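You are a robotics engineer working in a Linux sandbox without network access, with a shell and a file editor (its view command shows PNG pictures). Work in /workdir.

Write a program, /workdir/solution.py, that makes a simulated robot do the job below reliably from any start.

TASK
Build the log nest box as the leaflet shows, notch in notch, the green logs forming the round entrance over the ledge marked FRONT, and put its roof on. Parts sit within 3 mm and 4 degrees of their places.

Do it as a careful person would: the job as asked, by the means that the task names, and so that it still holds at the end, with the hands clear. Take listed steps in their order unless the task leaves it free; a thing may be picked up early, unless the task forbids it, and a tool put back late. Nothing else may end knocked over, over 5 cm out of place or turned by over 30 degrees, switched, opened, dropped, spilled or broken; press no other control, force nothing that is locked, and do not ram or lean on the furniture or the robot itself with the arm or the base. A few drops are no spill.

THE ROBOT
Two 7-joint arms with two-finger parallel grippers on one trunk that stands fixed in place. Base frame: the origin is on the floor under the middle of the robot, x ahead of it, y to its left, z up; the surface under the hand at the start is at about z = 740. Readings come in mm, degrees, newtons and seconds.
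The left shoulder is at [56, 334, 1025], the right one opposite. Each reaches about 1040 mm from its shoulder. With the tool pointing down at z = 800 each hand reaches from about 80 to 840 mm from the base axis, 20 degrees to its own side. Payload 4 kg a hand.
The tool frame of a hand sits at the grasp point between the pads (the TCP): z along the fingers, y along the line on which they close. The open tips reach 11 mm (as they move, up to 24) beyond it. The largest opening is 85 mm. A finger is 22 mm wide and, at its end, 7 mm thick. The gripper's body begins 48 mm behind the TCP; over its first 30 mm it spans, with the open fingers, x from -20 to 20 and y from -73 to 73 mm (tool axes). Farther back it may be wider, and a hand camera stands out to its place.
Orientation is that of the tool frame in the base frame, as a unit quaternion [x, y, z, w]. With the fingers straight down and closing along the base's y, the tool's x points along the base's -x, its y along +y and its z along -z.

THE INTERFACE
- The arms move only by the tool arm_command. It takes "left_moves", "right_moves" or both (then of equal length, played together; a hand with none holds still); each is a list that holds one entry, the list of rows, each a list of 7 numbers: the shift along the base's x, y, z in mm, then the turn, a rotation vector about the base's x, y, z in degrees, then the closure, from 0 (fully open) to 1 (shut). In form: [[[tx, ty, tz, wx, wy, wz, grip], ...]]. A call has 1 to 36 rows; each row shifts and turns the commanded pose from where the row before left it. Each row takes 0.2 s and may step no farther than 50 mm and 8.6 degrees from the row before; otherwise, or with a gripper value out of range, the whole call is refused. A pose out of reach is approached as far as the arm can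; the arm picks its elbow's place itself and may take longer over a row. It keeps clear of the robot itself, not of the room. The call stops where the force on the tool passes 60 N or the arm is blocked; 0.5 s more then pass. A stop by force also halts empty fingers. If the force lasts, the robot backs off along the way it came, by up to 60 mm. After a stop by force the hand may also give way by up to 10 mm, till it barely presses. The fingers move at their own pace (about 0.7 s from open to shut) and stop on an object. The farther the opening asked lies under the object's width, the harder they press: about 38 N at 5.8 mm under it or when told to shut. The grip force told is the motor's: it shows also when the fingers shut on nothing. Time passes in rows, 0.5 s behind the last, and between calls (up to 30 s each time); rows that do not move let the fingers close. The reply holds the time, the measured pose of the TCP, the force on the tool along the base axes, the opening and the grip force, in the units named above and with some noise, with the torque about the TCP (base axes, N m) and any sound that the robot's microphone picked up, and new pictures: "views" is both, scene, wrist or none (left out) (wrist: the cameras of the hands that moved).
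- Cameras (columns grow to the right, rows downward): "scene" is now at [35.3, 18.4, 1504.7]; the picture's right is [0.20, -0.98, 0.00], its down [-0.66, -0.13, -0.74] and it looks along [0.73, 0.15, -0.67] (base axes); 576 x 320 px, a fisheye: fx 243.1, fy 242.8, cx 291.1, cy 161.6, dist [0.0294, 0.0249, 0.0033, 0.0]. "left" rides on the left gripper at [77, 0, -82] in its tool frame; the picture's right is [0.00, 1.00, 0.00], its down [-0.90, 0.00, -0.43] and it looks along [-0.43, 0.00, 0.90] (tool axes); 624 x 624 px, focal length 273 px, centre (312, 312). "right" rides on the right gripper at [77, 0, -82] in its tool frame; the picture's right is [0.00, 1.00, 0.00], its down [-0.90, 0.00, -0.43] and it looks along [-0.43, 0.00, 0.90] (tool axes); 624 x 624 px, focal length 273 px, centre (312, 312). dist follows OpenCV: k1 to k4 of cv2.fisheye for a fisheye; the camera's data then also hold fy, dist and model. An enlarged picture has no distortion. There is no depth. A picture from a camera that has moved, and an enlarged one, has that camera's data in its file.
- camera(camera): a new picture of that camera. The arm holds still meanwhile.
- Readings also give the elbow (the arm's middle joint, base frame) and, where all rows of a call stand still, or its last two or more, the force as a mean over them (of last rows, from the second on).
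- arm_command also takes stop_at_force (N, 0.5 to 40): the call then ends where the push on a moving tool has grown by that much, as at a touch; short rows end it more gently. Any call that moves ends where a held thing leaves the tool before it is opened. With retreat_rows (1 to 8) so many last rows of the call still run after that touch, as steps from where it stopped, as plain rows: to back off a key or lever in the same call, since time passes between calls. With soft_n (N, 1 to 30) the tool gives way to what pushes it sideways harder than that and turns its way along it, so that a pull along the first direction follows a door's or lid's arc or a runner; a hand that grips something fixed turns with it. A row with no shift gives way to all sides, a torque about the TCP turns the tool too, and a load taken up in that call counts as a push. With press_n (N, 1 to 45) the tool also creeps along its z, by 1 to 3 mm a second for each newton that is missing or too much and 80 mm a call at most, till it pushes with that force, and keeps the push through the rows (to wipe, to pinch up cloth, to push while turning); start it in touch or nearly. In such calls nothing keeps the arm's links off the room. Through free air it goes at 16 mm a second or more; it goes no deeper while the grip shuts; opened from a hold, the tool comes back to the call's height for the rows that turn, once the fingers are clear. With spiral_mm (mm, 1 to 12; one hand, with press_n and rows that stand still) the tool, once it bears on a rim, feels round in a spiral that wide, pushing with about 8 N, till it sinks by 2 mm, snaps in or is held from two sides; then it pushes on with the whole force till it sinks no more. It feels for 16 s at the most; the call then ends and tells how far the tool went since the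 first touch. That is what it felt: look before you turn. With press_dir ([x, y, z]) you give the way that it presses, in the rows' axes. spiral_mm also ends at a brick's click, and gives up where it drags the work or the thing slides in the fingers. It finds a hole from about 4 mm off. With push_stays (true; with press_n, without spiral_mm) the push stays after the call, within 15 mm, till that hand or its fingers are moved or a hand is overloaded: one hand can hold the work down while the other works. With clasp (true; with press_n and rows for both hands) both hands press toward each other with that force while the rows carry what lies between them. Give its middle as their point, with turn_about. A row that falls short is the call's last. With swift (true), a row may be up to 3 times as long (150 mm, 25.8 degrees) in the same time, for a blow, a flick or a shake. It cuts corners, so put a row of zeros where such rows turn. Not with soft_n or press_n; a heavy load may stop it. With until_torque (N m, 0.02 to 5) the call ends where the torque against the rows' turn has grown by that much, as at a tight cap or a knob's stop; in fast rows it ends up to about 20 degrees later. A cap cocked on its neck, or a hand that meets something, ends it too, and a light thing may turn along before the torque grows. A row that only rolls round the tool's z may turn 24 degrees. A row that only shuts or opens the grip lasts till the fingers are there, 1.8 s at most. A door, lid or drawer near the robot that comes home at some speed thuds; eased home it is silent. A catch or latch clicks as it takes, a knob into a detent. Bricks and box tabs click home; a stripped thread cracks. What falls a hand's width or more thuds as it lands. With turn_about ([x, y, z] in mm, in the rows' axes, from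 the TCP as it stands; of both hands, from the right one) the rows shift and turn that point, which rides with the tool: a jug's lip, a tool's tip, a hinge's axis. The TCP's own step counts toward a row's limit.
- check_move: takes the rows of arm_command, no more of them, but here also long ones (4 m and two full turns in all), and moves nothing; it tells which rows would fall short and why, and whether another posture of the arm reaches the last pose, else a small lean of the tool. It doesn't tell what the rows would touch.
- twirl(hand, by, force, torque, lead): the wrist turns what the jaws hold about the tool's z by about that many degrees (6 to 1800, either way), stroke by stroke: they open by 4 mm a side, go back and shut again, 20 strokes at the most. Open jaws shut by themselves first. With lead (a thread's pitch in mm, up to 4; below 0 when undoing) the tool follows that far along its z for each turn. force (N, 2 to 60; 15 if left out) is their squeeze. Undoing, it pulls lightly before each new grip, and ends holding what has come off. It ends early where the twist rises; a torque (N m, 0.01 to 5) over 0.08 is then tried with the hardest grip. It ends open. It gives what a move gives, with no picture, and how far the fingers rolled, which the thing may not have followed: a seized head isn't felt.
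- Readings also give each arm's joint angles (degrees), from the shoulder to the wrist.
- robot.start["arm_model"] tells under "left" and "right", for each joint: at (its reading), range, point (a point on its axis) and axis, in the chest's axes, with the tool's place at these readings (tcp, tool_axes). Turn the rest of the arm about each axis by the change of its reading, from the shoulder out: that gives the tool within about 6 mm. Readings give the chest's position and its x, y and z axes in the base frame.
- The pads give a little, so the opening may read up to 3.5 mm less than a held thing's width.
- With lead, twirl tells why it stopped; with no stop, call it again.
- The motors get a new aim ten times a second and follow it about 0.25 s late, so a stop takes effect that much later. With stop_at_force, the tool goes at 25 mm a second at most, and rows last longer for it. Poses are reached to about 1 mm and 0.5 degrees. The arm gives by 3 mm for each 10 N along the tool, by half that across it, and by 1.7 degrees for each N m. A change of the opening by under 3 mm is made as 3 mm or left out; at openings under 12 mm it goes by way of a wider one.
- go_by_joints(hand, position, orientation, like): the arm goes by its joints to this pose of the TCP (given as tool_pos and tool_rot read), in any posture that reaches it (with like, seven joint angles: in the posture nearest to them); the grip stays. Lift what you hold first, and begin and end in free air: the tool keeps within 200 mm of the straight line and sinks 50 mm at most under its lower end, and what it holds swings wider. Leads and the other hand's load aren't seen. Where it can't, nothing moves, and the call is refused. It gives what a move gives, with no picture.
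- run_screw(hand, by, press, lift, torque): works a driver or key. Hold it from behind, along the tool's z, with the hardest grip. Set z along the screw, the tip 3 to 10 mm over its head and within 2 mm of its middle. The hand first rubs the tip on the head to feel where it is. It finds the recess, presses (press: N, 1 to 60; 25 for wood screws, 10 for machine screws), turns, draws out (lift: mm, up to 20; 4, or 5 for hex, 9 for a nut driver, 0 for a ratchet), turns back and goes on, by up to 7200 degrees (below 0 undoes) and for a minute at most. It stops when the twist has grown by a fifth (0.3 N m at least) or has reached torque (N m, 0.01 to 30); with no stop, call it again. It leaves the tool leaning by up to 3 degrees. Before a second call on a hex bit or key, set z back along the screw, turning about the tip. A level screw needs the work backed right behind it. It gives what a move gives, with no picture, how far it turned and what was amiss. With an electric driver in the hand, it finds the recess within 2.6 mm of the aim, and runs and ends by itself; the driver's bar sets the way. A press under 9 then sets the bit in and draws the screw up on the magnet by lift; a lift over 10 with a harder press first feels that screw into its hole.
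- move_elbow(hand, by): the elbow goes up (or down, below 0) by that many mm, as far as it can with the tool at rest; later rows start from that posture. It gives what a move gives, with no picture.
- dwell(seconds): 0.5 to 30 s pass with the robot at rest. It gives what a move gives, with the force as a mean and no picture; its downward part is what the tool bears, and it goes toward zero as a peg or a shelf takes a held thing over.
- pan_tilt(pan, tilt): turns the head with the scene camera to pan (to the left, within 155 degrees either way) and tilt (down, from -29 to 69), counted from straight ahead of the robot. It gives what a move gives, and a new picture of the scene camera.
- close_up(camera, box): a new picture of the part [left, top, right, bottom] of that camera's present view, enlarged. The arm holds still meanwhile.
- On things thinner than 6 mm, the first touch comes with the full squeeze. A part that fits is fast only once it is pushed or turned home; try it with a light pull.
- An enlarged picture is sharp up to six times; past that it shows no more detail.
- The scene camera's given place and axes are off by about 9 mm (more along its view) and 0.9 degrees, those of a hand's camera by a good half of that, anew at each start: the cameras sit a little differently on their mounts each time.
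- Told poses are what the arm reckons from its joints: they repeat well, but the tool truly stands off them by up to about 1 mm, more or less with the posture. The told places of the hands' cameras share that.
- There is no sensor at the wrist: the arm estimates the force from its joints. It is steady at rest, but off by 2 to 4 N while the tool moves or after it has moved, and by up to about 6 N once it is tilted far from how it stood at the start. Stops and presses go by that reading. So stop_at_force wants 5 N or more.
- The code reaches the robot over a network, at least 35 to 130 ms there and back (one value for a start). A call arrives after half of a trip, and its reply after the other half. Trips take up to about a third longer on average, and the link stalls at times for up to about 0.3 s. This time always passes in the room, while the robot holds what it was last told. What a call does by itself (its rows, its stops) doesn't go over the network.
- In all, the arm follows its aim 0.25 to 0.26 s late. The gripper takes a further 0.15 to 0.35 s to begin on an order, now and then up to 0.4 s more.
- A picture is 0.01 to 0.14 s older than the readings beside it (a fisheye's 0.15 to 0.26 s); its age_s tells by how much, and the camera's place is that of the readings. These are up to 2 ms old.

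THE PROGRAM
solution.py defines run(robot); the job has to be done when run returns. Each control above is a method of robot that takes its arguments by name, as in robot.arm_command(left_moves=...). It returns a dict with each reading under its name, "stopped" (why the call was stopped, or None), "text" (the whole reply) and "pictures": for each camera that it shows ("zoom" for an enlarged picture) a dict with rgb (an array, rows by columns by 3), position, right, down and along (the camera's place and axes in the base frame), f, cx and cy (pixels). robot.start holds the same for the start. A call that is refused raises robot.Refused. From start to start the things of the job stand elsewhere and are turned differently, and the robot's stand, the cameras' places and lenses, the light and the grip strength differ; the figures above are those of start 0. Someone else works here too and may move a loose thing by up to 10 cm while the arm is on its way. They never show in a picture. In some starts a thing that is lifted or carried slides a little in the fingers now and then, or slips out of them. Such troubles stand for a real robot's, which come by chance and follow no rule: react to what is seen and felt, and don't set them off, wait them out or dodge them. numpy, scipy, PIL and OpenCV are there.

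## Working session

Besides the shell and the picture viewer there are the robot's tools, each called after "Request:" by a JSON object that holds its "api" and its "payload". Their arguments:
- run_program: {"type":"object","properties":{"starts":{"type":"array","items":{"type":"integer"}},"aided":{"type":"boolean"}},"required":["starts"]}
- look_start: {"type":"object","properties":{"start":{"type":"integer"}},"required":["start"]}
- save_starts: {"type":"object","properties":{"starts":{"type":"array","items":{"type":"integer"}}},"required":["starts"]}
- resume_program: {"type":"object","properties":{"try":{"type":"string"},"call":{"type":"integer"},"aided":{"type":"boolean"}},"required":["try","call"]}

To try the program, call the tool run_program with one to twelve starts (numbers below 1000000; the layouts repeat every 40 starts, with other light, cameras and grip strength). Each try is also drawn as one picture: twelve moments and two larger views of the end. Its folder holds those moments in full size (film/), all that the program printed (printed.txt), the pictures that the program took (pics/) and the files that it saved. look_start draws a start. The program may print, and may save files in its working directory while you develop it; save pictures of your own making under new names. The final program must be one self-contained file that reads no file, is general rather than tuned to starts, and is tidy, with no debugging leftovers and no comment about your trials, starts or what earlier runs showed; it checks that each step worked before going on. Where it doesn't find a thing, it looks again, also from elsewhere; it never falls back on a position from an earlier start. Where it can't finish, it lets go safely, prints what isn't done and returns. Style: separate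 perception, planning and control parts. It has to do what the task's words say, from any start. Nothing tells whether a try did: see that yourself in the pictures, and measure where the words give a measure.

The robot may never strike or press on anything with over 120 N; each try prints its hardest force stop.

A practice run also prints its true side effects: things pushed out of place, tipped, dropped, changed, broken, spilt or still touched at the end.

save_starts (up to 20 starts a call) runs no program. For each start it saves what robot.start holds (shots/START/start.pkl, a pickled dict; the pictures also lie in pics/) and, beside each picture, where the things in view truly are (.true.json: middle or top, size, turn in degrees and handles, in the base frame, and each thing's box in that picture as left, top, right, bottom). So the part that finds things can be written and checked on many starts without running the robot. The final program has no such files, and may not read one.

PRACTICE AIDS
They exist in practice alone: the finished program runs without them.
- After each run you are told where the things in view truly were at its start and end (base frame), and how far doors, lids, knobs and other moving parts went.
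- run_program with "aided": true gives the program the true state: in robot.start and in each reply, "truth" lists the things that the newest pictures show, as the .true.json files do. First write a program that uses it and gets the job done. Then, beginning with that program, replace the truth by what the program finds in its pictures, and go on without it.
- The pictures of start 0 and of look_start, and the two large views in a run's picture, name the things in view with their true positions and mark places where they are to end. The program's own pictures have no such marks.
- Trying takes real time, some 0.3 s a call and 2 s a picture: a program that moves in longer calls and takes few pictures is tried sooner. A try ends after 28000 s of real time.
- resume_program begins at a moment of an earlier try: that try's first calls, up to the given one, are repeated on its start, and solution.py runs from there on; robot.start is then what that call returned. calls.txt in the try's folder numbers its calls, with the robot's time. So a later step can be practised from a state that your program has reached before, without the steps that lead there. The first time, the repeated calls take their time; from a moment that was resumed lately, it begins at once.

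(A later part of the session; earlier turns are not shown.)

```bash
cd /workdir && cat src/0_head.py src/1_*.py src/2_kit.py
```

```text
"""Builds the log nest box: eight courses of notched logs, two gables and the roof.

Lengths are in mm and angles in degrees; a pose is a 4 x 4 matrix in the robot's base frame.
"""
import contextlib
import copy
import functools
import itertools
from collections import Counter
from dataclasses import dataclass

import cv2
import numpy as np
from numpy.lib.stride_tricks import sliding_window_view
from scipy.optimize import least_squares, linear_sum_assignment
from scipy.spatial import ConvexHull, KDTree
from scipy.spatial.transform import Rotation


# ======================================================================================
# Geometry
# ======================================================================================

def frame(position=(0, 0, 0), yaw=0.0, pitch=0.0, roll=0.0):
    """The pose at a position, turned about z, with its x raised by pitch, rolled about its x."""
    pose = np.eye(4)
    pose[:3, :3] = Rotation.from_euler("ZYX", [yaw, -pitch, roll], degrees=True).as_matrix()
    pose[:3, 3] = position
    return pose


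def twist(vector):
    """The pose of a shift and a rotation vector, or the poses of an array of them."""
    vector = np.array(vector, float)
    pose = np.tile(np.eye(4), (*vector.shape[:-1], 1, 1))
    pose[..., :3, :3] = Rotation.from_rotvec(vector[..., 3:], degrees=True).as_matrix()
    pose[..., :3, 3] = vector[..., :3]
    return pose


def inverse(pose):
    return np.linalg.inv(pose)


def apply(pose, points):
    """Points as a pose, or each of an array of poses, places them."""
    placed = np.asarray(points, float) @ np.swapaxes(pose[..., :3, :3], -1, -2)
    return placed + (pose[..., None, :3, 3] if pose.ndim > 2 else pose[:3, 3])


def raised(pose, by):
    return frame((0, 0, by)) @ pose


def shifted(pose, step):
    """The pose after a shift and a turn about its origin, both in base axes."""
    return frame(pose[:3, 3]) @ twist(step) @ frame(-pose[:3, 3]) @ pose


def step_between(start, end):
    """The shift and the rotation vector, in base axes, that lead from one pose to another."""
    turn = Rotation.from_matrix(end[:3, :3] @ start[:3, :3].T).as_rotvec(degrees=True)
    return np.concatenate([end[:3, 3] - start[:3, 3], turn])


def deviation(nominal, pose):
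    """The shift and turn of a pose from a nominal one, in the nominal one's axes."""
    return step_between(np.eye(4), inverse(nominal) @ pose)


def distance(a, b):
    """How far two poses lie apart, seen from above."""
    return float(np.linalg.norm(a[:2, 3] - b[:2, 3]))


def heading(pose):
    return float(np.degrees(np.arctan2(pose[1, 0], pose[0, 0])))


def wrap(angle, period=360.0):
    return (angle + period / 2) % period - period / 2


def box(xs, ys, zs):
    return np.array(list(itertools.product(xs, ys, zs)), float)


def covering(triangle, spacing):
    """Points all over a triangle."""
    a, b, c = triangle
    count = int(max(np.linalg.norm(side) for side in (a - b, b - c, c - a)) / spacing) + 1
    u, v = np.array(np.triu_indices(count + 1))[..., None] / count
    return a * u + b * (v - u) + c * (1 - v)


def thinned(rows, spacing):
    """One of the rows for each cell of a grid that they fall in."""
    return rows[np.unique(np.round(rows / spacing), axis=0, return_index=True)[1]]


class Solid:
    """A union of convex pieces, each given by its corners."""

    def __init__(self, pieces):
        self.pieces = [np.asarray(piece, float) for piece in pieces]
        self.hulls = [ConvexHull(piece) for piece in self.pieces]
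        faces = [np.unique(hull.equations.round(5) + 0.0, axis=0) for hull in self.hulls]
        most = max(len(planes) for planes in faces)
        self.planes = np.array([np.resize(planes, (most, 4)) for planes in faces])
        corners = np.concatenate(self.pieces)
        self.low, self.high = corners.min(axis=0), corners.max(axis=0)

    def surfaces(self, spacing):
        """For each piece, points all over its surface."""
        faces = [[covering(piece[face], spacing) for face in hull.simplices]
                 for piece, hull in zip(self.pieces, self.hulls)]
        return [np.concatenate([piece, thinned(np.concatenate(points), spacing / 1.5)])
                for piece, points in zip(self.pieces, faces)]

    def facets(self):
        """A search tree of points on the outside, and the normals there."""
        faces = [(covering(piece[face], 2.0), plane[:3]) for piece, hull in zip(self.pieces, self.hulls)
                 for face, plane in zip(hull.simplices, hull.equations)]
        rows = np.concatenate([np.hstack([points, np.broadcast_to(normal, points.shape)]) for points, normal in faces])
        rows = thinned(rows, (2, 2, 2, 0.3, 0.3, 0.3))
        rows = rows[self.distance(rows[:, :3] + 0.5 * rows[:, 3:]) > 0.3]
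        return KDTree(rows[:, :3]), rows[:, 3:]

    def distance(self, points):
        """How far points lie outside the solid at least (below 0 inside)."""
        sides = np.tensordot(points, self.planes[..., :3], ([-1], [2])) + self.planes[..., 3]
        return sides.max(axis=-1).min(axis=-1)

    def hides(self, eye, points, margin=-0.3):
        """Which points the solid, grown by margin, hides from the eye."""
        hidden = np.zeros(len(points), bool)
        rays = points - eye
        with np.errstate(divide="ignore", invalid="ignore"):
            low, high = (self.low - margin - eye) / rays, (self.high + margin - eye) / rays
            enter = np.minimum(low, high).max(axis=1)
            near = (enter < np.maximum(low, high).min(axis=1)) & (enter < 1)
            at_eye = self.planes[..., :3] @ eye + self.planes[..., 3] - margin
            rate = np.tensordot(rays[near], self.planes[..., :3], ([-1], [2]))
            crossing = -at_eye / rate
        enter = np.where(rate < 0, crossing, 0.0).max(axis=2).clip(0)
        leave = np.where(rate >= 0, crossing, 1.0).min(axis=2).clip(max=1)
        hidden[near] = (enter < leave).any(axis=1)
        return hidden


class Shape(Solid):
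    """A solid with points along its edges; each has its edge's direction and its wedge."""

    def __init__(self, pieces, spacing=3.0):
        super().__init__(pieces)
        points, tangents = [], []
        for corners, hull in zip(self.pieces, self.hulls):
            for face, neighbours in enumerate(hull.neighbors):
                for k, other in enumerate(neighbours):
                    if other < face or hull.equations[face, :3] @ hull.equations[other, :3] > 0.9999:
                        continue
                    a, b = corners[np.delete(hull.simplices[face], k)]
                    length = np.linalg.norm(b - a)
                    if length < 4.0:
                        continue
                    count = int(round(length / (spacing if length > 25 else spacing / 2)))
                    points.extend(a + (b - a) * (np.arange(count)[:, None] + 1) / (count + 1))
                    tangents.extend([(b - a) / length] * count)
        points, first = np.unique(np.round(points, 3), axis=0, return_index=True)
        tangents = np.array(tangents)[first]
        u = np.cross(tangents, [0.31, 0.52, 0.80])
        u /= np.linalg.norm(u, axis=1, keepdims=True)
        v = np.cross(tangents, u)
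        angles = np.linspace(0, 2 * np.pi, 120, endpoint=False)
        inward, share = np.zeros_like(points), np.zeros(len(points))
        for angle in angles:
            way = np.cos(angle) * u + np.sin(angle) * v
            inside = self.distance(points + 0.3 * way) < 1e-3
            inward += way * inside[:, None]
            share += inside / len(angles)
        real = (np.abs(share - 0.5) > 0.012) & (share < 0.9) & (share > 0.05)
        self.points, self.tangents = points[real], tangents[real]
        self.inward = inward[real] / np.linalg.norm(inward[real], axis=1, keepdims=True)
        self.half_angle = share[real] * np.pi


def carved(section, stations):
    """Convex pieces of a bar along x with a (y, z) section, cut to (x, bottom, top) stations."""
    def cut(x, bottom, top):
        levels = [bottom, top] + [z for _, z in section if bottom < z < top]
        widths = np.interp(levels, [z for _, z in section], [y for y, _ in section])
        return [(x, side * y, z) for y, z in zip(widths, levels) for side in (-1, 1)]

    whole = [(-x, bottom, top) for x, bottom, top in stations[::-1] if x > 0] + list(stations)
    return [cut(*a) + cut(*b) for a, b in zip(whole, whole[1:]) if b[0] > a[0]]


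# ======================================================================================
# The kit, the leaflet's plan and the gripper
# ======================================================================================

TABLE_Z = 740.0
NOTCH = 58.0            # from a log's middle to the middle of a notch
COURSE = 16.3           # the rise from one course to the next
SILL_Z = 16.2           # the axis of the base's two sills above the table
SLOPE = 0.625           # of the gables and the roof
GABLE_TOP = 55.5
LOG_SECTION = [(7.2, -16), (9.1, -12), (10, -7), (10, 7), (9.1, 12), (7.2, 16)]
NOTCH_PROFILE = [(NOTCH - 12.6, 0), (NOTCH - 10.6, 2.5), (NOTCH - 10.6, 7.9), (NOTCH + 10.6, 7.9),
                 (NOTCH + 10.6, 2.5), (NOTCH + 12.6, 0), (82.5, 0)]


def log_pieces(hollow=()):
    """A log about its middle; hollow is the (x, z) outline of a cut in the middle of its top."""
    return carved(LOG_SECTION, [(x, -16, z) for x, z in hollow]
                  + [(x, depth - 16, 16 - depth) for x, depth in NOTCH_PROFILE])


def gable_pieces():
    return carved([(10, -16), (10, 60)],
                  [(x, depth - 16, GABLE_TOP - SLOPE * x) for x, depth in [(0, 0)] + NOTCH_PROFILE])


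def roof_pieces():
    """The roof about the point under its middle that is level with its eaves."""
    slabs = [[(x, side * y, SLOPE * (100 - y) + z) for x in (-95, 95) for y in (0, 100) for z in (0, 10)]
             for side in (-1, 1)]
    return slabs + [box((-97.3, 97.3), (-10.7, 10.7), (65.6, 88))]


def base_pieces():
    """The base about the foot of the box's axis; its x runs from the FRONT ledge to the back."""
    sill = carved(LOG_SECTION, [(x, -2.5, 16 - depth) for x, depth in NOTCH_PROFILE])
    cleats = [box((-21.5, 21.5), (side * 85, side * 101), (0, 12)) for side in (-1, 1)]
    cleats += [box(xs, (-21.5, 21.5), (0, 12)) for xs in ((-128, -112), (85, 101))]
    body = [box((-111.7, 84.6), (-84.6, 84.6), (0, 15.5))]
    return body + [np.add(piece, (0, y, SILL_Z)) for piece in sill for y in (-NOTCH, NOTCH)], cleats


class Kind:
    """A kind of part with a certain face up, and how the fingers take it from above."""

    def __init__(self, stock, pieces, bulk=None, width=20.0, tip_z=-9.0, offsets=(0, -14, 14, -27, 27),
                 awkward=(), drop_in=16.0, two_way=True):
        self.stock = stock          # what the part is, however it lies
        self.green = stock in ("green log", "roof")
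        self.shape = Shape(pieces)
        self.bulk = Solid(bulk or [np.concatenate(pieces)])     # a simple solid round it, to keep clear of
        self.skin = np.concatenate(self.bulk.surfaces(7.0))
        grid = box(*(np.arange(low + 2, high, (high - low) / 24) for low, high in zip(self.shape.low, self.shape.high)))
        around = [self.shape.distance(grid + step) < 0.01 for step in np.vstack([2 * np.eye(3), -2 * np.eye(3)])]
        self.core = grid[np.all(around, axis=0)]                # points well inside it
        self.width = width          # the opening that the gripper reads on it
        self.openings = [min(width + room, 85.0) for room in (16, 11, 7, 4.5)]
        self.elbow_room = 0.7 * self.shape.high[2] + 14     # it may hinder the fingers at parts nearer than this
        self.tip_z = tip_z          # how low on it the fingertips come
        self.offsets = offsets      # where along it the fingers take it
        self.awkward = awkward      # (offset, tip_z) of holds for when those are blocked
        self.drop_in = drop_in      # how far it sinks into what carries it
        self.two_way = two_way      # whether it is the same with its ends swapped
        self.turns = []             # (kind, its pose in this one's frame) after a quarter turn about its length

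    def on_side(self, **holding):
        """The kind of this part when it has fallen on its side."""
        lay = frame(roll=90) @ frame((0, 0, -(self.shape.low[2] + self.shape.high[2]) / 2))
        flat = Kind(self.stock, [apply(lay, piece) for piece in self.shape.pieces], tip_z=-6.5,
                    width=self.shape.high[2] - self.shape.low[2], **holding)
        flat.turns_into(self, lay)
        return flat

    def turns_into(self, other, pose):
        self.turns.append((other, pose))
        other.turns.append((self, inverse(pose)))


def make_base():
    pieces, cleats = base_pieces()
    sills = [np.concatenate(pieces[1 + k::2]) for k in (0, 1)]
    return Kind("base", pieces, [pieces[0], *sills, *cleats])


ENTRANCE_PIECES = log_pieces([(0, 2), (7.5, 4), (13, 9.5), (15, 16)])
LOG_HOLDS = ((-73, -9), (73, -9), (-24, 5), (24, 5))
FLAT_HOLDS = ((-74, -6.5), (74, -6.5))
BASE = make_base()
WALL = Kind("wall log", log_pieces(), awkward=LOG_HOLDS)
HOLE_UP = Kind("green log", ENTRANCE_PIECES, offsets=(-24, 24), awkward=LOG_HOLDS)
HOLE_DOWN = Kind("green log", [np.multiply(piece, (1, 1, -1)) for piece in ENTRANCE_PIECES], offsets=(-24, 24),
                 awkward=LOG_HOLDS)
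GABLE = Kind("gable", gable_pieces(), tip_z=10.0, awkward=((-44, -5), (44, -5), (0, 30)))
ROOF = Kind("roof", roof_pieces(), [np.concatenate(roof_pieces()[:2]), roof_pieces()[2]], width=22.0, tip_z=70.0,
            offsets=(0, -12, 12), drop_in=62.0)
WALL_FLAT = WALL.on_side(offsets=(0, -30, 30), awkward=FLAT_HOLDS)
GREEN_FLAT = HOLE_UP.on_side(offsets=(-30, 30), awkward=FLAT_HOLDS, two_way=False)
GABLE_FLAT = GABLE.on_side(offsets=(0,), two_way=False)
WALL_FLAT.turns_into(WALL, frame(roll=-90))
GREEN_FLAT.turns_into(HOLE_DOWN, frame(roll=-90))
KINDS = (WALL, HOLE_UP, HOLE_DOWN, GABLE, ROOF, WALL_FLAT, GREEN_FLAT, GABLE_FLAT)


@dataclass(eq=False)
class Part:
    kind: Kind
    pose: np.ndarray

    def at_rest(self):
        """Its pose if it lay level on the table."""
        return resting(self.kind, *self.pose[:2, 3], heading(self.pose))

    def astray(self):
        """Whether it leans or lies on something."""
        return np.abs(deviation(self.at_rest(), self.pose)).max() > 0.5

    def lies_at(self, pose):
        """Whether it has this pose, either way round, as near as views can tell."""
        return any((np.abs(deviation(stance, self.pose)) < (3, 3, 2.5, 8, 1.6, 3)).all()
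                   for stance in stances(self.kind, pose))

    def righted(self):
        """The same part as the kind that it lies nearest to."""
        ways = [self]
        for _ in range(2):
            ways += [Part(kind, pose @ turn) for way in ways for pose in stances(way.kind, way.pose)
                     for kind, turn in way.kind.turns]
        return max(ways, key=lambda way: way.pose[2, 2])


def resting(kind, x, y, yaw):
    """The pose of a part that rests on the table."""
    return frame((x, y, TABLE_Z - kind.shape.low[2]), yaw)


def stances(kind, pose, leans=(0,)):
    """A part's pose each way round that it is alike, with each lean about the floor of its notches."""
    seat = frame((0, 0, -8.5))
    return np.array([pose @ frame(yaw=yaw) @ seat @ frame(roll=lean) @ inverse(seat)
                     for yaw in ((0, 180) if kind.two_way else (0,)) for lean in leans])


@dataclass(frozen=True, eq=False)
class Slot:
    """A part's place in the base's frame, and the leaflet's step that fills it."""
    name: str
    kind: Kind
    pose: np.ndarray
    step: int


def leaflet():
    slots = []
    for course in range(1, 10):
        z = SILL_Z + COURSE * course
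        if course % 2:
            places = {"back": frame((NOTCH, 0, z), 90), "front": frame((-NOTCH, 0, z), 90)}
        else:
            places = {"left": frame((0, NOTCH, z)), "right": frame((0, -NOTCH, z))}
        for side, pose in places.items():
            kind = GABLE if course == 9 else {("front", 5): HOLE_UP, ("front", 7): HOLE_DOWN}.get((side, course), WALL)
            slots.append(Slot(f"step {course + 1}, {side} {kind.stock}", kind, pose, course + 1))
    roof_z = SILL_Z + 9 * COURSE + GABLE_TOP - SLOPE * 100
    return slots + [Slot("step 11, roof", ROOF, frame((0, 0, roof_z)), 11)]


def finger_reach(opening):
    """How far the fingertips stand beyond the TCP."""
    return float(np.interp(opening, [0, 20, 40, 60, 85], [24.3, 24.0, 22.3, 18.8, 11.0]))


def gripper_pieces(opening):
    """The fingers, their links and the gripper's body, in the tool frame."""
    inner, tip = opening / 2, finger_reach(opening)
    pieces = [box((-38, 38), (-45, 45), (-200, -92)), box((-18, 18), (-45, 45), (-92, -46))]
    for side in (-1, 1):
        pieces.append(box((-11, 11), (side * inner, side * (inner + 6.7)), (tip - 38, tip)))
        pieces.append(box((-8, 8), (side * (inner + 6.7), side * (inner + 13.3)), (tip - 38, tip - 5)))
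        pieces.append(np.concatenate([box((-15, 15), (side * inner, side * (inner + 16)), (tip - 38,)),
                                      box((-15, 15), (side * (inner + 32),), (tip - 45,)),
                                      box((-20, 20), (side * 8, side * 73), (-64, -80))]))
    return pieces


HAND_FITTINGS = [box((62, 102), (-24, 24), (-120, -80)), box((-58, -35), (-24, 24), (-127, -83))]
WRIST = box((-46, 46), (-46, 46), (-360, -200))


@functools.cache
def hand_skin(opening):
    """Points all over the hand and the wrist, in the tool frame."""
    pieces = gripper_pieces(opening)
    return np.concatenate(Solid(pieces[2:]).surfaces(6.0) + Solid(pieces[:2] + HAND_FITTINGS).surfaces(12.0)
                          + Solid([WRIST]).surfaces(25.0))
```

```bash
cd /workdir && cat src/3_perception.py
```

```text
# ======================================================================================
# Perception
# ======================================================================================

class View:
    """A picture of a hand camera, with the places of the camera and the gripper."""

    def __init__(self, picture, tool, opening):
        self.rgb = np.ascontiguousarray(picture["rgb"], np.uint8)
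        self.focal, self.centre = picture["f"], np.array([picture["cx"], picture["cy"]]) - 0.5
        axes = np.array([picture["right"], picture["down"], picture["along"]], float).T
        self.told = np.eye(4)
        self.told[:3, :3] = Rotation.from_matrix(axes).as_matrix()
        self.told[:3, 3] = picture["position"]
        self.camera = self.told
        self.tool, self.gripper = tool, Solid(gripper_pieces(opening))
        red, green, blue = np.moveaxis(cv2.GaussianBlur(np.float32(self.rgb), (0, 0), 0.7) + 10, 2, 0)
        glare = ((red - 235) / 25).clip(0, 1) * (green / red).clip(0, 1) ** 4
        self.warmth = np.log((red + green) / (2 * blue)) + 0.4 * glare
        self.redness = np.log(red / green) + 0.3 * glare

    def table_tint(self):
        """The warmth and redness of the table top, which is the bluest thing in sight."""
        rows = slice(len(self.rgb) // 2)
        warmth, redness = self.warmth[rows], self.redness[rows]
        table = warmth < np.percentile(warmth, 25)
        return np.array([np.median(warmth[table]), np.median(redness[table])])

    def balance(self, tint):
        """Takes out the colour cast, so that the table's tint reads 0."""
        self.warmth -= tint[0]
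        self.redness -= tint[1]
        return self

    def calibrate(self, mount_error):
        self.camera = self.told @ twist(mount_error)
        return self

    def reframe(self, correction):
        self.told, self.camera, self.tool = (correction @ pose for pose in (self.told, self.camera, self.tool))
        return self

    def pixels(self, in_camera):
        return self.focal * in_camera[..., :2] / in_camera[..., 2:].clip(1.0) + self.centre

    def sees(self, points, obstacles=(), border=6):
        """Which points lie in the picture, clear of the gripper and of (solid, pose) obstacles."""
        in_camera = apply(inverse(self.camera), points)
        pixels = self.pixels(in_camera)
        size = np.array(self.rgb.shape[1::-1])
        seen = (in_camera[:, 2] > 20) & (pixels > border).all(axis=1) & (pixels < size - border).all(axis=1)
        for solid, pose, margin in [(self.gripper, self.tool, 1.5)] + [(*o, -0.3) for o in obstacles]:
            local = inverse(pose)
            seen[seen] = ~solid.hides(apply(local, self.camera[:3, 3]), apply(local, points[seen]), margin)
        return seen


def sample(image, pixels):
    flat = pixels.reshape(len(pixels), -1, 2).astype(np.float32)
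    values = cv2.remap(image, flat, None, cv2.INTER_LINEAR, borderMode=cv2.BORDER_REPLICATE)
    return values.reshape(pixels.shape[:-1] + image.shape[2:])


class EdgeProbe:
    """The visible edge points of a shape in a view, and how edge-like the picture is across them."""

    def __init__(self, view, shape, pose, obstacles, radius, outline_only=False):
        eye = apply(inverse(pose), view.camera[:3, 3])
        sight = shape.points - eye
        sight -= shape.tangents * (sight * shape.tangents).sum(axis=1, keepdims=True)
        sight /= np.linalg.norm(sight, axis=1, keepdims=True)
        outline = np.abs((sight * shape.inward).sum(axis=1)) < np.cos(shape.half_angle)
        keep = outline if outline_only else outline | (np.abs(shape.half_angle - np.pi / 2) > 0.35)
        keep = np.flatnonzero(keep)
        keep = keep[view.sees(apply(pose, shape.points[keep]), [(shape, pose), *obstacles])]
        self.view = view
        self.points, self.outline = shape.points[keep], outline[keep]
        self.lengthwise = np.abs(shape.tangents[keep, 0]) > 0.7
        self.offsets = np.arange(-radius, radius + 0.01, 0.5)
        if not len(keep):
            self.strength = self.step = self.inside = np.zeros((0, len(self.offsets)))
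            self.pixels = self.normals = np.zeros((0, 2))
            return
        relative = inverse(view.camera) @ pose
        self.pixels = view.pixels(apply(relative, self.points))
        along = view.pixels(apply(relative, self.points + shape.tangents[keep])) - self.pixels
        along /= np.linalg.norm(along, axis=1, keepdims=True) + 1e-9
        self.normals = along[:, ::-1] * [1, -1]
        inward = view.pixels(apply(relative, self.points + shape.inward[keep])) - self.pixels
        self.normals *= np.where((self.normals * inward).sum(axis=1) > 0, -1, 1)[:, None]
        wide = np.arange(-radius - 2.5, radius + 2.51, 0.5)
        grid = (self.pixels[:, None, None] + wide[:, None, None] * self.normals[:, None, None]
                + np.array([-1.5, 0, 1.5])[:, None] * along[:, None, None])
        colour = sample(view.rgb, grid).mean(axis=2, dtype=np.float32)
        warm = sample(view.warmth, grid).mean(axis=2).clip(0.12, 0.47)
        change = np.linalg.norm(colour[:, 6:-4] - colour[:, 4:-6], axis=2)
        self.strength = change / (colour[:, 5:-5].mean(axis=2) + 60)
        self.step = ((warm[:, :-10] - warm[:, 10:]) / 0.35).clip(0, 1) * self.outline[:, None]
        self.inside = (warm[:, :-10] - 0.12) / 0.35

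    def shift(self, relative):
        """How far each point lies across its edge for another pose of the shape in the camera."""
        return ((self.view.pixels(apply(relative, self.points)) - self.pixels) * self.normals).sum(axis=-1)

    def nearest_edges(self, shift, spread, against_table):
        """For each point, the offset of the edge near shift, and how much it can be trusted."""
        if against_table:
            evidence = np.minimum(self.strength, 0.6) ** 2 * (0.15 + self.step)
        else:
            evidence = np.minimum(self.strength, 0.25) ** 2 * (0.05 + self.inside)
        evidence = evidence * np.exp(-0.5 * ((self.offsets - shift[:, None]) / spread) ** 2)
        total = evidence.sum(axis=1)
        return (evidence @ self.offsets + 1e-9 * shift) / (total + 1e-9), total / (total + 0.01 * spread)

    def hits(self):
        """For each point, from 0 to 1, how well it lies on an edge with wood or green behind it."""
        near = np.abs(self.offsets) <= self.offsets[-1] / 3 + 0.01
        peak = self.strength[:, near].max(axis=1)
        sharp = peak / (self.strength[:, ~near].max(axis=1) + 1e-6)
        return (peak / 0.06).clip(0, 1) * ((sharp - 0.7) / 0.3).clip(0, 1) * self.inside[:, near].max(axis=1)


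def fit(sights, place, start, prior, radii, against_table=True):
    """Finds the parameters x at which shapes' edges lie best on the pictures' edges.

    sights are (view, shape, obstacles); place(x) gives each sight's pose in its camera's frame;
    prior is how far each parameter is expected to lie from its start.
    """
    start, prior = np.array(start, float), np.array(prior, float)
    x = start.copy()
    for radius in radii:
        poses = place(x)
        probes = [EdgeProbe(view, shape, view.camera @ pose, obstacles, radius, outline_only=radius > 6)
                  for (view, shape, obstacles), pose in zip(sights, poses)]
        slopes = np.array([np.concatenate([p.shift(q) for p, q in zip(probes, place(x + 0.01 * unit))]) / 0.01
                           for unit in np.eye(len(x))]).T
        bounds = np.cumsum([len(p.points) for p in probes])[:-1]
        change = np.zeros(len(x))
        for spread in np.geomspace(radius / 1.6, max(radius / 4, 0.8), 10):
            found = [probe.nearest_edges(shift, spread, against_table)
                     for probe, shift in zip(probes, np.split(slopes @ change, bounds))]
            offsets, weights = (np.concatenate(column) for column in zip(*found))
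            weighted = slopes.T * weights / 4.0
            change = np.linalg.solve(weighted @ slopes + np.diag(prior ** -2.0),
                                     weighted @ offsets - (x - start) / prior ** 2)
        x += change
    return x


def shapes_of(parts):
    return [(part.kind.shape, part.pose) for part in parts]


def locate(views, kind, pose, others, prior, radii=(10, 5, 3), against_table=True):
    """The pose near the given one that fits the views.

    prior is its doubt in shift and turn: along the part, across it and upward.
    """
    axes = frame(pose[:3, 3], heading(pose))

    def moved(x):
        return axes @ twist(x) @ inverse(axes) @ pose

    sights = [(view, kind.shape, shapes_of(others)) for view in views]
    return moved(fit(sights, lambda x: [inverse(view.camera) @ moved(x) for view in views], np.zeros(6),
                     prior, radii, against_table))


def support(views, kind, pose, others):
    """The share of a part's edges that the views bear out (along or across it, whichever is less).

    It is None where too little of the part is in sight to tell.
    """
    def radius(view):
        return 4.5 if np.linalg.norm(view.camera[:3, 3] - pose[:3, 3]) < 190 else 3

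    probes = [EdgeProbe(view, kind.shape, pose, shapes_of(others), radius(view)) for view in views]
    hits = np.concatenate([probe.hits() for probe in probes])
    lengthwise = np.concatenate([probe.lengthwise for probe in probes])
    if min(lengthwise.sum(), (~lengthwise).sum()) < 12:
        return None
    return min(hits[lengthwise].mean(), hits[~lengthwise].mean())


def slide(before, after, kind, pose):
    """How a held part has moved in the fingers between two views, in its own frame; None if it can't be told.

    pose is the part's at the first view. The pictures are compared across the part's edges.
    """
    def standard(profiles):
        profiles = np.sqrt(np.minimum(profiles, 0.25))
        profiles = profiles - profiles.mean(axis=-1, keepdims=True)
        return profiles / np.sqrt((profiles ** 2).sum(axis=-1, keepdims=True) + 0.02)

    reach = 24
    after = copy.copy(after)
    after.camera, after.tool, after.gripper = before.camera, before.tool, before.gripper
    was, now = EdgeProbe(before, kind.shape, pose, [], 4), EdgeProbe(after, kind.shape, pose, [], 4 + reach)
    pattern = standard(was.strength)
    likeness = np.einsum("ik,isk->is", pattern, standard(sliding_window_view(now.strength, len(was.offsets), axis=1)))
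    weights = 1 / np.where(was.lengthwise, was.lengthwise.sum(), (~was.lengthwise).sum())
    weights /= weights @ (pattern ** 2).sum(axis=1)
    best = np.zeros(3)
    for steps in (box(range(-6, 7), range(-16, 3), range(-6, 7)), box(*[np.linspace(-1, 1, 9)] * 3)):
        trials = best + steps
        moves = np.array([frame((x, 0, z), pitch=pitch) for x, z, pitch in trials])
        columns = 2 * (was.shift(inverse(before.camera) @ pose @ moves) + reach)
        scores = sample(np.float32(likeness), np.stack(np.broadcast_arrays(columns, range(len(weights))), axis=-1))
        scores = scores @ weights - 0.02 * np.abs(trials[:, ::2]).sum(axis=1)
        best = trials[scores.argmax()]
    trace("    slide", best, scores.max())  # dev
    return frame((best[0], 0, best[1]), pitch=best[2]) if scores.max() > 0.4 else None


ON_TABLE = (6, 6, 0.01, 0.01, 0.01, 4)
IN_PLACE = (1, 1, 1, 1, 1, 1)
ASTRAY = (3, 2, 2, 6, 2, 2)


class TableMap:
    """What stands on the table, from above: a cell is free if any view sees the table through it."""

    CELL = 3.0
    XS, YS = np.arange(360, 1030, CELL), np.arange(-720, 720, CELL)

    def __init__(self, views):
        self.views = views
        self.clear = [self.clear_pixels(view) for view in views]
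        self.levels = {}

    @staticmethod
    def clear_pixels(view):
        height, width = view.warmth.shape
        grid = np.stack(np.meshgrid(np.arange(4, width, 8), np.arange(4, height, 8)), axis=-1).reshape(-1, 2)
        rays = np.column_stack([(grid - view.centre) / view.focal, np.ones(len(grid))])
        clear = view.sees(apply(view.camera, 300 * rays), border=0).reshape(height // 8, width // 8)
        clear = cv2.erode(clear.astype(np.float32), np.ones((3, 3)), borderValue=0)
        return cv2.resize(clear, (width, height))

    def probe(self, points):
        """How surely each point is filled (nan where no view sees it), and how green it is."""
        filled, green, seen = np.full(points.shape[:-1], np.nan), 0.0, 0
        for view, clear in zip(self.views, self.clear):
            pixels = view.pixels(apply(inverse(view.camera), points)).clip(-1, 2000)
            valid = sample(clear, pixels) > 0.99
            warm = ((sample(view.warmth, pixels) - 0.15) / 0.25).clip(0, 1)
            filled = np.fmin(filled, np.where(valid, warm, np.nan))
            green = green + valid * (sample(view.redness, pixels) < 0.17)
            seen = seen + valid
        return filled, green / np.maximum(seen, 1)

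    def level(self, height):
        if height not in self.levels:
            cells = np.stack(np.meshgrid(self.XS, self.YS, [TABLE_Z + height], indexing="ij"), axis=-1)[:, :, 0]
            filled, green = self.probe(cells)
            self.levels[height] = np.nan_to_num(filled, nan=0.3), green
        return self.levels[height]

    def top(self):
        """The space over the table top, as far as the views show it."""
        free = cv2.morphologyEx(np.uint8(self.level(0)[0] < 0.05), cv2.MORPH_OPEN, np.ones((9, 9)))
        _, labels, stats, _ = cv2.connectedComponentsWithStats(free)
        i, j = np.nonzero(labels == 1 + stats[1:, cv2.CC_STAT_AREA].argmax())
        corners = cv2.boxPoints(cv2.minAreaRect(np.float32([self.XS[i], self.YS[j]]).T))
        return Solid([[(x, y, z) for x, y in corners for z in (0, 2 * TABLE_Z)]])

    def hollowness(self, part):
        """The share of a part's inside through which the table is seen."""
        return (self.probe(apply(part.pose, part.kind.core))[0] < 0.15).mean()

    def plausible(self, part, known, top):
        """Whether a part could be there, with some view showing much of it against the table."""
        def in_the_open(view):
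            eye, core = view.camera[:3, 3], apply(part.pose, part.kind.core[::20])
            behind = eye + (core - eye) * (TABLE_Z - eye[2]) / (core[:, 2:] - eye[2])
            return view.sees(behind, shapes_of(known)).mean() > 0.4

        return (top.distance(part.pose[:3, 3]) < -15 and self.hollowness(part) < 0.2 and sunk(part, known) < 0.05
                and any(map(in_the_open, facing(self.views, part.pose))))

    def template(self, outlines, yaw):
        """Weights that add up the cells inside convex outlines, and those in a band round them."""
        outlines = [apply(frame(yaw=yaw), points)[:, 1::-1] / self.CELL for points in outlines]
        half = int(np.abs(np.concatenate(outlines)).max()) + 5
        inside = np.zeros((2 * half + 1,) * 2, np.uint8)
        for points in outlines:
            cv2.fillConvexPoly(inside, cv2.convexHull(np.int32((points + half) * 16)), 1, shift=4)
        band = cv2.dilate(inside, np.ones((7, 7))) - cv2.dilate(inside, np.ones((3, 3)))
        inside = cv2.erode(inside, np.ones((3, 3)))
        return inside / inside.sum(), band / band.sum()

    def unexplained(self, known):
        """0 for the cells that known parts cover, 1 for the others."""
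        cells = np.ones((len(self.XS), len(self.YS)), np.float32)
        for part in known:
            corners = (apply(part.pose, part.kind.skin)[:, 1::-1] - (self.YS[0], self.XS[0])) / self.CELL
            cv2.fillConvexPoly(cells, cv2.convexHull(np.int32(corners * 16)), 0, shift=4)
        return cells

    def candidates(self, kind, known=(), most=30):
        """Poses at which a resting part of this kind may be, the likeliest first."""
        pieces = [points - (0, 0, kind.shape.low[2]) for points in kind.bulk.surfaces(4.0)]
        top = np.concatenate(pieces)[:, 2].max()
        yaws = np.arange(-88, 92 if kind.two_way else 272, 4.0)
        scores = np.zeros((len(yaws), len(self.XS), len(self.YS)), np.float32)
        for height in [10, int(0.7 * top)] if top > 50 else [10]:
            filled, green = self.level(height)
            filled = filled * self.unexplained(known)
            own = filled * (green if kind.green else 1 - green)
            outlines = [points[points[:, 2] >= height] for points in pieces if points[:, 2].max() >= height]
            for score, yaw in zip(scores, yaws):
                inside, band = self.template(outlines, yaw)
                score += cv2.filter2D(own, -1, inside) - (cv2.filter2D(filled, -1, band) if height == 10 else 1)
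        best, best_yaw = scores.max(axis=0), scores.argmax(axis=0)
        peaks = np.argwhere((best == cv2.dilate(best, np.ones((11, 11)))) & (best > 0.35))
        peaks = sorted(peaks, key=lambda cell: -best[tuple(cell)])[:most]
        return [resting(kind, self.XS[i], self.YS[j], yaws[best_yaw[i, j]]) for i, j in peaks]


def sunk(part, known):
    """The share of a part's inside that would lie in the table or in known parts."""
    core = apply(part.pose, part.kind.core[::7])
    inside = [other.kind.shape.distance(apply(inverse(other.pose), core)) < -1.5 for other in known
              if distance(other.pose, part.pose) < 220]
    return np.any([core[:, 2] < TABLE_Z - 1.5, *inside], axis=0).mean()


def facing(views, pose, most=4):
    """The views that see a place best."""
    def slant(view):
        sight = pose[:3, 3] - view.camera[:3, 3]
        return np.linalg.norm(sight) ** 2 / -sight[2]

    return sorted((view for view in views if view.sees(pose[None, :3, 3])[0]), key=slant)[:most]


def still_needed(needed, parts):
    """The needed kinds that are left when each part has met one need, of its own kind if it can."""
    left = list(needed)
    for part in sorted(parts, key=lambda part: part.kind not in needed):
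        if same := [kind for kind in left if kind.stock == part.kind.stock]:
            left.remove(part.kind if part.kind in same else same[0])
    return left


def lying_ways(kinds):
    """All kinds that these parts can be, as they may lie."""
    return [kind for kind in KINDS if any(kind.stock == other.stock for other in kinds)]


def rate_guesses(table, guesses, known, top, habit=0.0):
    """(rating, part) for the parts that rest where the guesses are; one that is right at its guess gains habit."""
    def rate(kind, pose):
        views = facing(table.views, pose, 3)
        part = Part(kind, locate(views, kind, pose, known, ON_TABLE, (8, 5, 3)))
        rating = (support(views, kind, part.pose, known) or 0.0) - 10 * table.hollowness(part)
        return (rating + habit * (distance(pose, part.pose) < 3)) * table.plausible(part, known, top), part

    rated = []
    for part in guesses:
        if table.plausible(part, known, top):
            rated.append(rate(part.kind, part.pose))
            if rated[-1][0] < 0.6:
                starts = [part.pose @ frame((along, 0, 0)) for along in (-18, 18)]
                rated += [rate(part.kind, start) for start in starts if facing(table.views, start)]
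    return rated


def choose(rated, least, needed):
    """The best of the rated parts that are needed and could all be there together; upright ones are likelier."""
    chosen = []
    while True:
        left = still_needed(needed, chosen)
        rated = [(rating, part) for rating, part in rated if rating > least and part.kind in lying_ways(left)
                 and sunk(part, chosen) < 0.05]
        if not rated:
            return chosen
        chosen.append(max(rated, key=lambda pair: pair[0] + 0.1 * (pair[1].kind in left))[1])
        chosen[-1].rating = max(rated, key=lambda pair: pair[1] is chosen[-1])[0]  # dev


def find_parts(table, needed, known, top, least, former=()):
    """The needed parts that rest on the table top beside the known ones and are rated above least.

    The plain ones are found first, so that they don't blur the rest; former parts count as likely to be still there.
    """
    found = []
    for bar in (0.7, least):
        left, present = still_needed(needed, found), known + found
        guesses = [Part(kind, pose) for kind in lying_ways(left) for pose in table.candidates(kind, present)]
        rated = rate_guesses(table, former, present, top, habit=0.2) + rate_guesses(table, guesses, present, top)
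        found += choose(rated, bar, left)
    return found


def find_clues(table, needed, known, top):
    """Places, well apart, at which something like a needed part is seen."""
    clues = []
    for kind in lying_ways(needed):
        for pose in table.candidates(kind, known):
            if all(distance(pose, clue) > 100 for clue in clues) and table.plausible(Part(kind, pose), known, top):
                clues.append(pose)
    return clues


def texture(view):
    """A view's fine shading, evened out in contrast."""
    shade = cv2.GaussianBlur(np.log(view.rgb + np.float32(15)).mean(axis=2), (0, 0), 0.7)
    shade -= cv2.GaussianBlur(shade, (0, 0), 2.5)
    return shade / np.sqrt(cv2.GaussianBlur(shade ** 2, (0, 0), 2.5) + 0.006 ** 2)


def depth_map(view, mates):
    """For each pixel the depth at which its texture recurs in views from a little to the side; nan if unclear."""
    lens = np.array([[view.focal, 0, view.centre[0]], [0, view.focal, view.centre[1]], [0, 0, 1]])
    own, others = texture(view), [(texture(mate), inverse(mate.camera) @ view.camera) for mate in mates]
    nearnesses = np.linspace(1 / 450, 1 / 80, 110)
    costs = np.zeros((*own.shape, len(nearnesses)), np.uint8)
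    for (other, relative), (layer, nearness) in itertools.product(others, enumerate(nearnesses)):
        warp = lens @ (relative[:3, :3] + np.outer(relative[:3, 3], (0, 0, nearness))) @ inverse(lens)
        gap = own - cv2.warpPerspective(other, warp, own.shape[::-1], flags=cv2.INTER_LINEAR | cv2.WARP_INVERSE_MAP)
        costs[..., layer] += np.uint8(cv2.GaussianBlur(np.minimum(gap ** 2, 2), (0, 0), 2.2) * 127 / len(mates))
    best = costs.argmin(axis=2).clip(3, len(nearnesses) - 4)
    dip = best[..., None] + np.arange(-3, 4)
    before, least, after = np.moveaxis(np.float32(np.take_along_axis(costs, dip[..., 2:5], 2)), 2, 0)
    layers = best + ((before - after) / 2 / (before + after - 2 * least).clip(1)).clip(-1, 1)
    np.put_along_axis(costs, dip, 255, 2)
    layers = cv2.filterSpeckles(np.int16(16 * layers * (least < 0.65 * costs.min(axis=2))), 0, 60, 12)[0] / 16
    return np.where(layers > 0, 1 / np.interp(layers, range(len(nearnesses)), nearnesses), np.nan)


class Relief:
    """Points on the parts round a place, from groups of views that were taken side by side."""

    def __init__(self, groups, place, top):
        rows = []
        for view, *mates in groups:
            depth = depth_map(view, mates)
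            down, right = np.nonzero(np.isfinite(depth) & (view.warmth > 0.35))
            rays = np.column_stack([(np.column_stack([right, down]) - view.centre) / view.focal, np.ones(len(down))])
            seen = np.column_stack([apply(view.camera, rays * depth[down, right, None]), view.redness[down, right],
                                    np.broadcast_to(view.camera[:3, 3], rays.shape)])
            rows.append(thinned(seen, (3, 3, 3, np.inf, 1, 1, 1)))
        rows = np.concatenate(rows)
        self.rows = rows[(np.linalg.norm(rows[:, :2] - place[:2, 3], axis=1) < 240) & (rows[:, 2] > TABLE_Z + 3)
                         & (top.distance(rows[:, :3]) < 0)]

    def leave_out(self, part):
        """Forgets the points that lie on a known part."""
        solid = part.kind.shape if part.kind is ROOF else part.kind.bulk
        self.rows = self.rows[solid.distance(apply(inverse(part.pose), self.rows[:, :3])) > 4]

    def of_colour(self, kind, most):
        """A fair sample of the points that have a kind's colour, and how many points each stands for."""
        rows = self.rows[(self.rows[:, 3] < 0.17) == kind.green]
        step = len(rows) // most + 1
        return rows[::step], step

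    @staticmethod
    def match(kind, poses, rows, spread):
        """For each pose and point, in the part's frame: the point, its nearest facet, and how well they agree."""
        tree, normals = kind.shape.facets
        points, eyes = apply(inverse(poses), rows[:, :3]), apply(inverse(poses), rows[:, 4:])
        gaps, nearest = tree.query(points, distance_upper_bound=3 * spread)
        nearest %= tree.n
        in_sight = ((eyes - points) * normals[nearest]).sum(axis=-1) > 0
        return points, tree.data[nearest], normals[nearest], np.exp(-0.5 * (gaps / spread) ** 2) * in_sight

    def area(self, part):
        """How many of the points a part would account for."""
        rows, step = self.of_colour(part.kind, 2000)
        return step * self.match(part.kind, part.pose, rows, 2.5)[3].sum()

    def candidates(self, kind, count=400):
        """Poses at which a part would account for many of the points: random ones, drawn onto the points."""
        rows, _ = self.of_colour(kind, 400)
        if len(rows) < 100:
            return []
        chance = np.random.default_rng(len(self.rows))
        near = np.linalg.norm(rows[:, :3] - chance.choice(rows[:, :3], count)[:, None], axis=2) < 70
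        poses = twist(np.hstack([near @ rows[:, :3] / near.sum(axis=1, keepdims=True),
                                 Rotation.random(count, chance).as_rotvec(degrees=True)]))
        poses = poses @ frame(-kind.core.mean(axis=0))
        for spread in np.geomspace(16, 2.5, 16):
            points, facets, normals, weights = self.match(kind, poses, rows, spread)
            system, pull = np.diag([1, 1, 1, 100, 100, 100.0]), 0
            for way, share in [(normals, 1.0)] + [(np.broadcast_to(unit, points.shape), 0.1) for unit in np.eye(3)]:
                slopes = np.concatenate([way, np.cross(points, way)], axis=2)
                weighted = np.swapaxes(slopes * share * weights[..., None], 1, 2)
                system = system + weighted @ slopes
                pull = pull + weighted @ ((points - facets) * way).sum(axis=2, keepdims=True)
            poses = poses @ twist(np.linalg.solve(system, pull)[..., 0] * np.repeat([1, np.degrees(1)], 3))
            poses = poses[np.argsort(-weights.sum(axis=1))[:int(0.88 * len(poses))]]
        return poses


def rate_strays(relief, table, kind, known):
    """(rating, part) for the ways in which a part of this kind may lie, on the table or not."""
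    def merit(part):
        return relief.area(part) * (1 - 4 * table.hollowness(part) - 4 * sunk(part, known))

    def alike(a, b):
        gaps = apply(stances(kind, a.pose), kind.core[::20]) - apply(b.pose, kind.core[::20])
        return np.abs(gaps).max(axis=(1, 2)).min() < 5

    guesses, rated = [], []
    for part in sorted((Part(kind, pose) for pose in relief.candidates(kind)), key=merit, reverse=True):
        if len(guesses) < 6 and not any(alike(part, other) for other in guesses):
            guesses.append(part)
    for guess in guesses:
        part = Part(kind, locate(table.views, kind, guess.pose, known, ASTRAY, (6, 4, 3), against_table=False))
        edges = support(table.views, kind, part.pose, known) or 0.0
        rated.append((merit(part) * edges * (edges > 0.4), part.righted()))
        rated[-1][1].rating = edges + round(merit(part))  # dev
    return rated


def find_strays(relief, table, needed, known):
    """The needed parts among the points of a relief, however they lie."""
    found = []
    for part in known:
        relief.leave_out(part)
    while left := still_needed(needed, found):
        kinds = {kind.stock: kind for kind in lying_ways(left)[::-1]}.values()
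        rated = [pair for kind in kinds for pair in rate_strays(relief, table, kind, known + found)]
        rating, part = max(rated, key=lambda pair: pair[0], default=(0, None))
        if rating < 200:
            break
        if part.lies_at(part.at_rest()):
            part.pose = locate(table.views, part.kind, part.at_rest(), known + found, ON_TABLE, (4, 3))
        found.append(part)
        relief.leave_out(part)
    return found


def find_base(views):
    """The base's pose, its FRONT ledge told from its other sides by the sills; None if it isn't seen."""
    middle = frame(((BASE.shape.low[0] + BASE.shape.high[0]) / 2, 0, 0))
    rated = []
    for pose, turn in itertools.product(TableMap(views).candidates(BASE, most=2), (0, 90, 180, 270)):
        start = pose @ middle @ frame(yaw=turn) @ inverse(middle)
        for view in facing(views, start, 2):
            found = locate([view], BASE, start, [], (15, 15, 8, 1, 1, 4), (16, 10, 5, 3))
            rated.append((support([view], BASE, found, []) or 0.0, found))
    rating, pose = max(rated, key=lambda pair: pair[0], default=(0.0, None))
    return frame((*pose[:2, 3], TABLE_Z), heading(pose)) if rating > 0.62 else None


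def calibrate(views, base):
    """A hand camera's mount error and the base's pose, from views of the base; None if too few bear them out."""
    def base_pose(x):
        return frame(base[:3, 3] + x[6:9], heading(base) + x[9])

    def place(x):
        return [inverse(view.told @ twist(x[:6])) @ base_pose(x) for view in clear]

    def misfit(x):
        gaps = [apply(pose, corners) - apply(clear[view], corners) for pose, view in zip(place(x), clear)]
        return np.concatenate([np.ravel(gaps), 2 * x / prior])

    corners, prior = BASE.shape.points[::40], np.array([6, 6, 6, 0.7, 0.7, 0.7, 15, 15, 2, 3])
    x, clear = np.zeros(10), {}
    for _ in range(2):
        for view in (view.calibrate(x[:6]) for view in views if view not in clear):
            pose = locate([view], BASE, base_pose(x), [], (15, 15, 10, 1, 1, 2), (20, 14, 9, 5, 3))
            if (support([view], BASE, pose, []) or 0.0) > 0.6:
                clear[view] = inverse(view.camera) @ pose
        x = least_squares(misfit, x, loss="soft_l1").x
    if len(clear) < 5:
        return None
    x = fit([(view, BASE.shape, []) for view in clear], place, x, prior, (5, 3, 3))
    return x[:6], base_pose(x)
```

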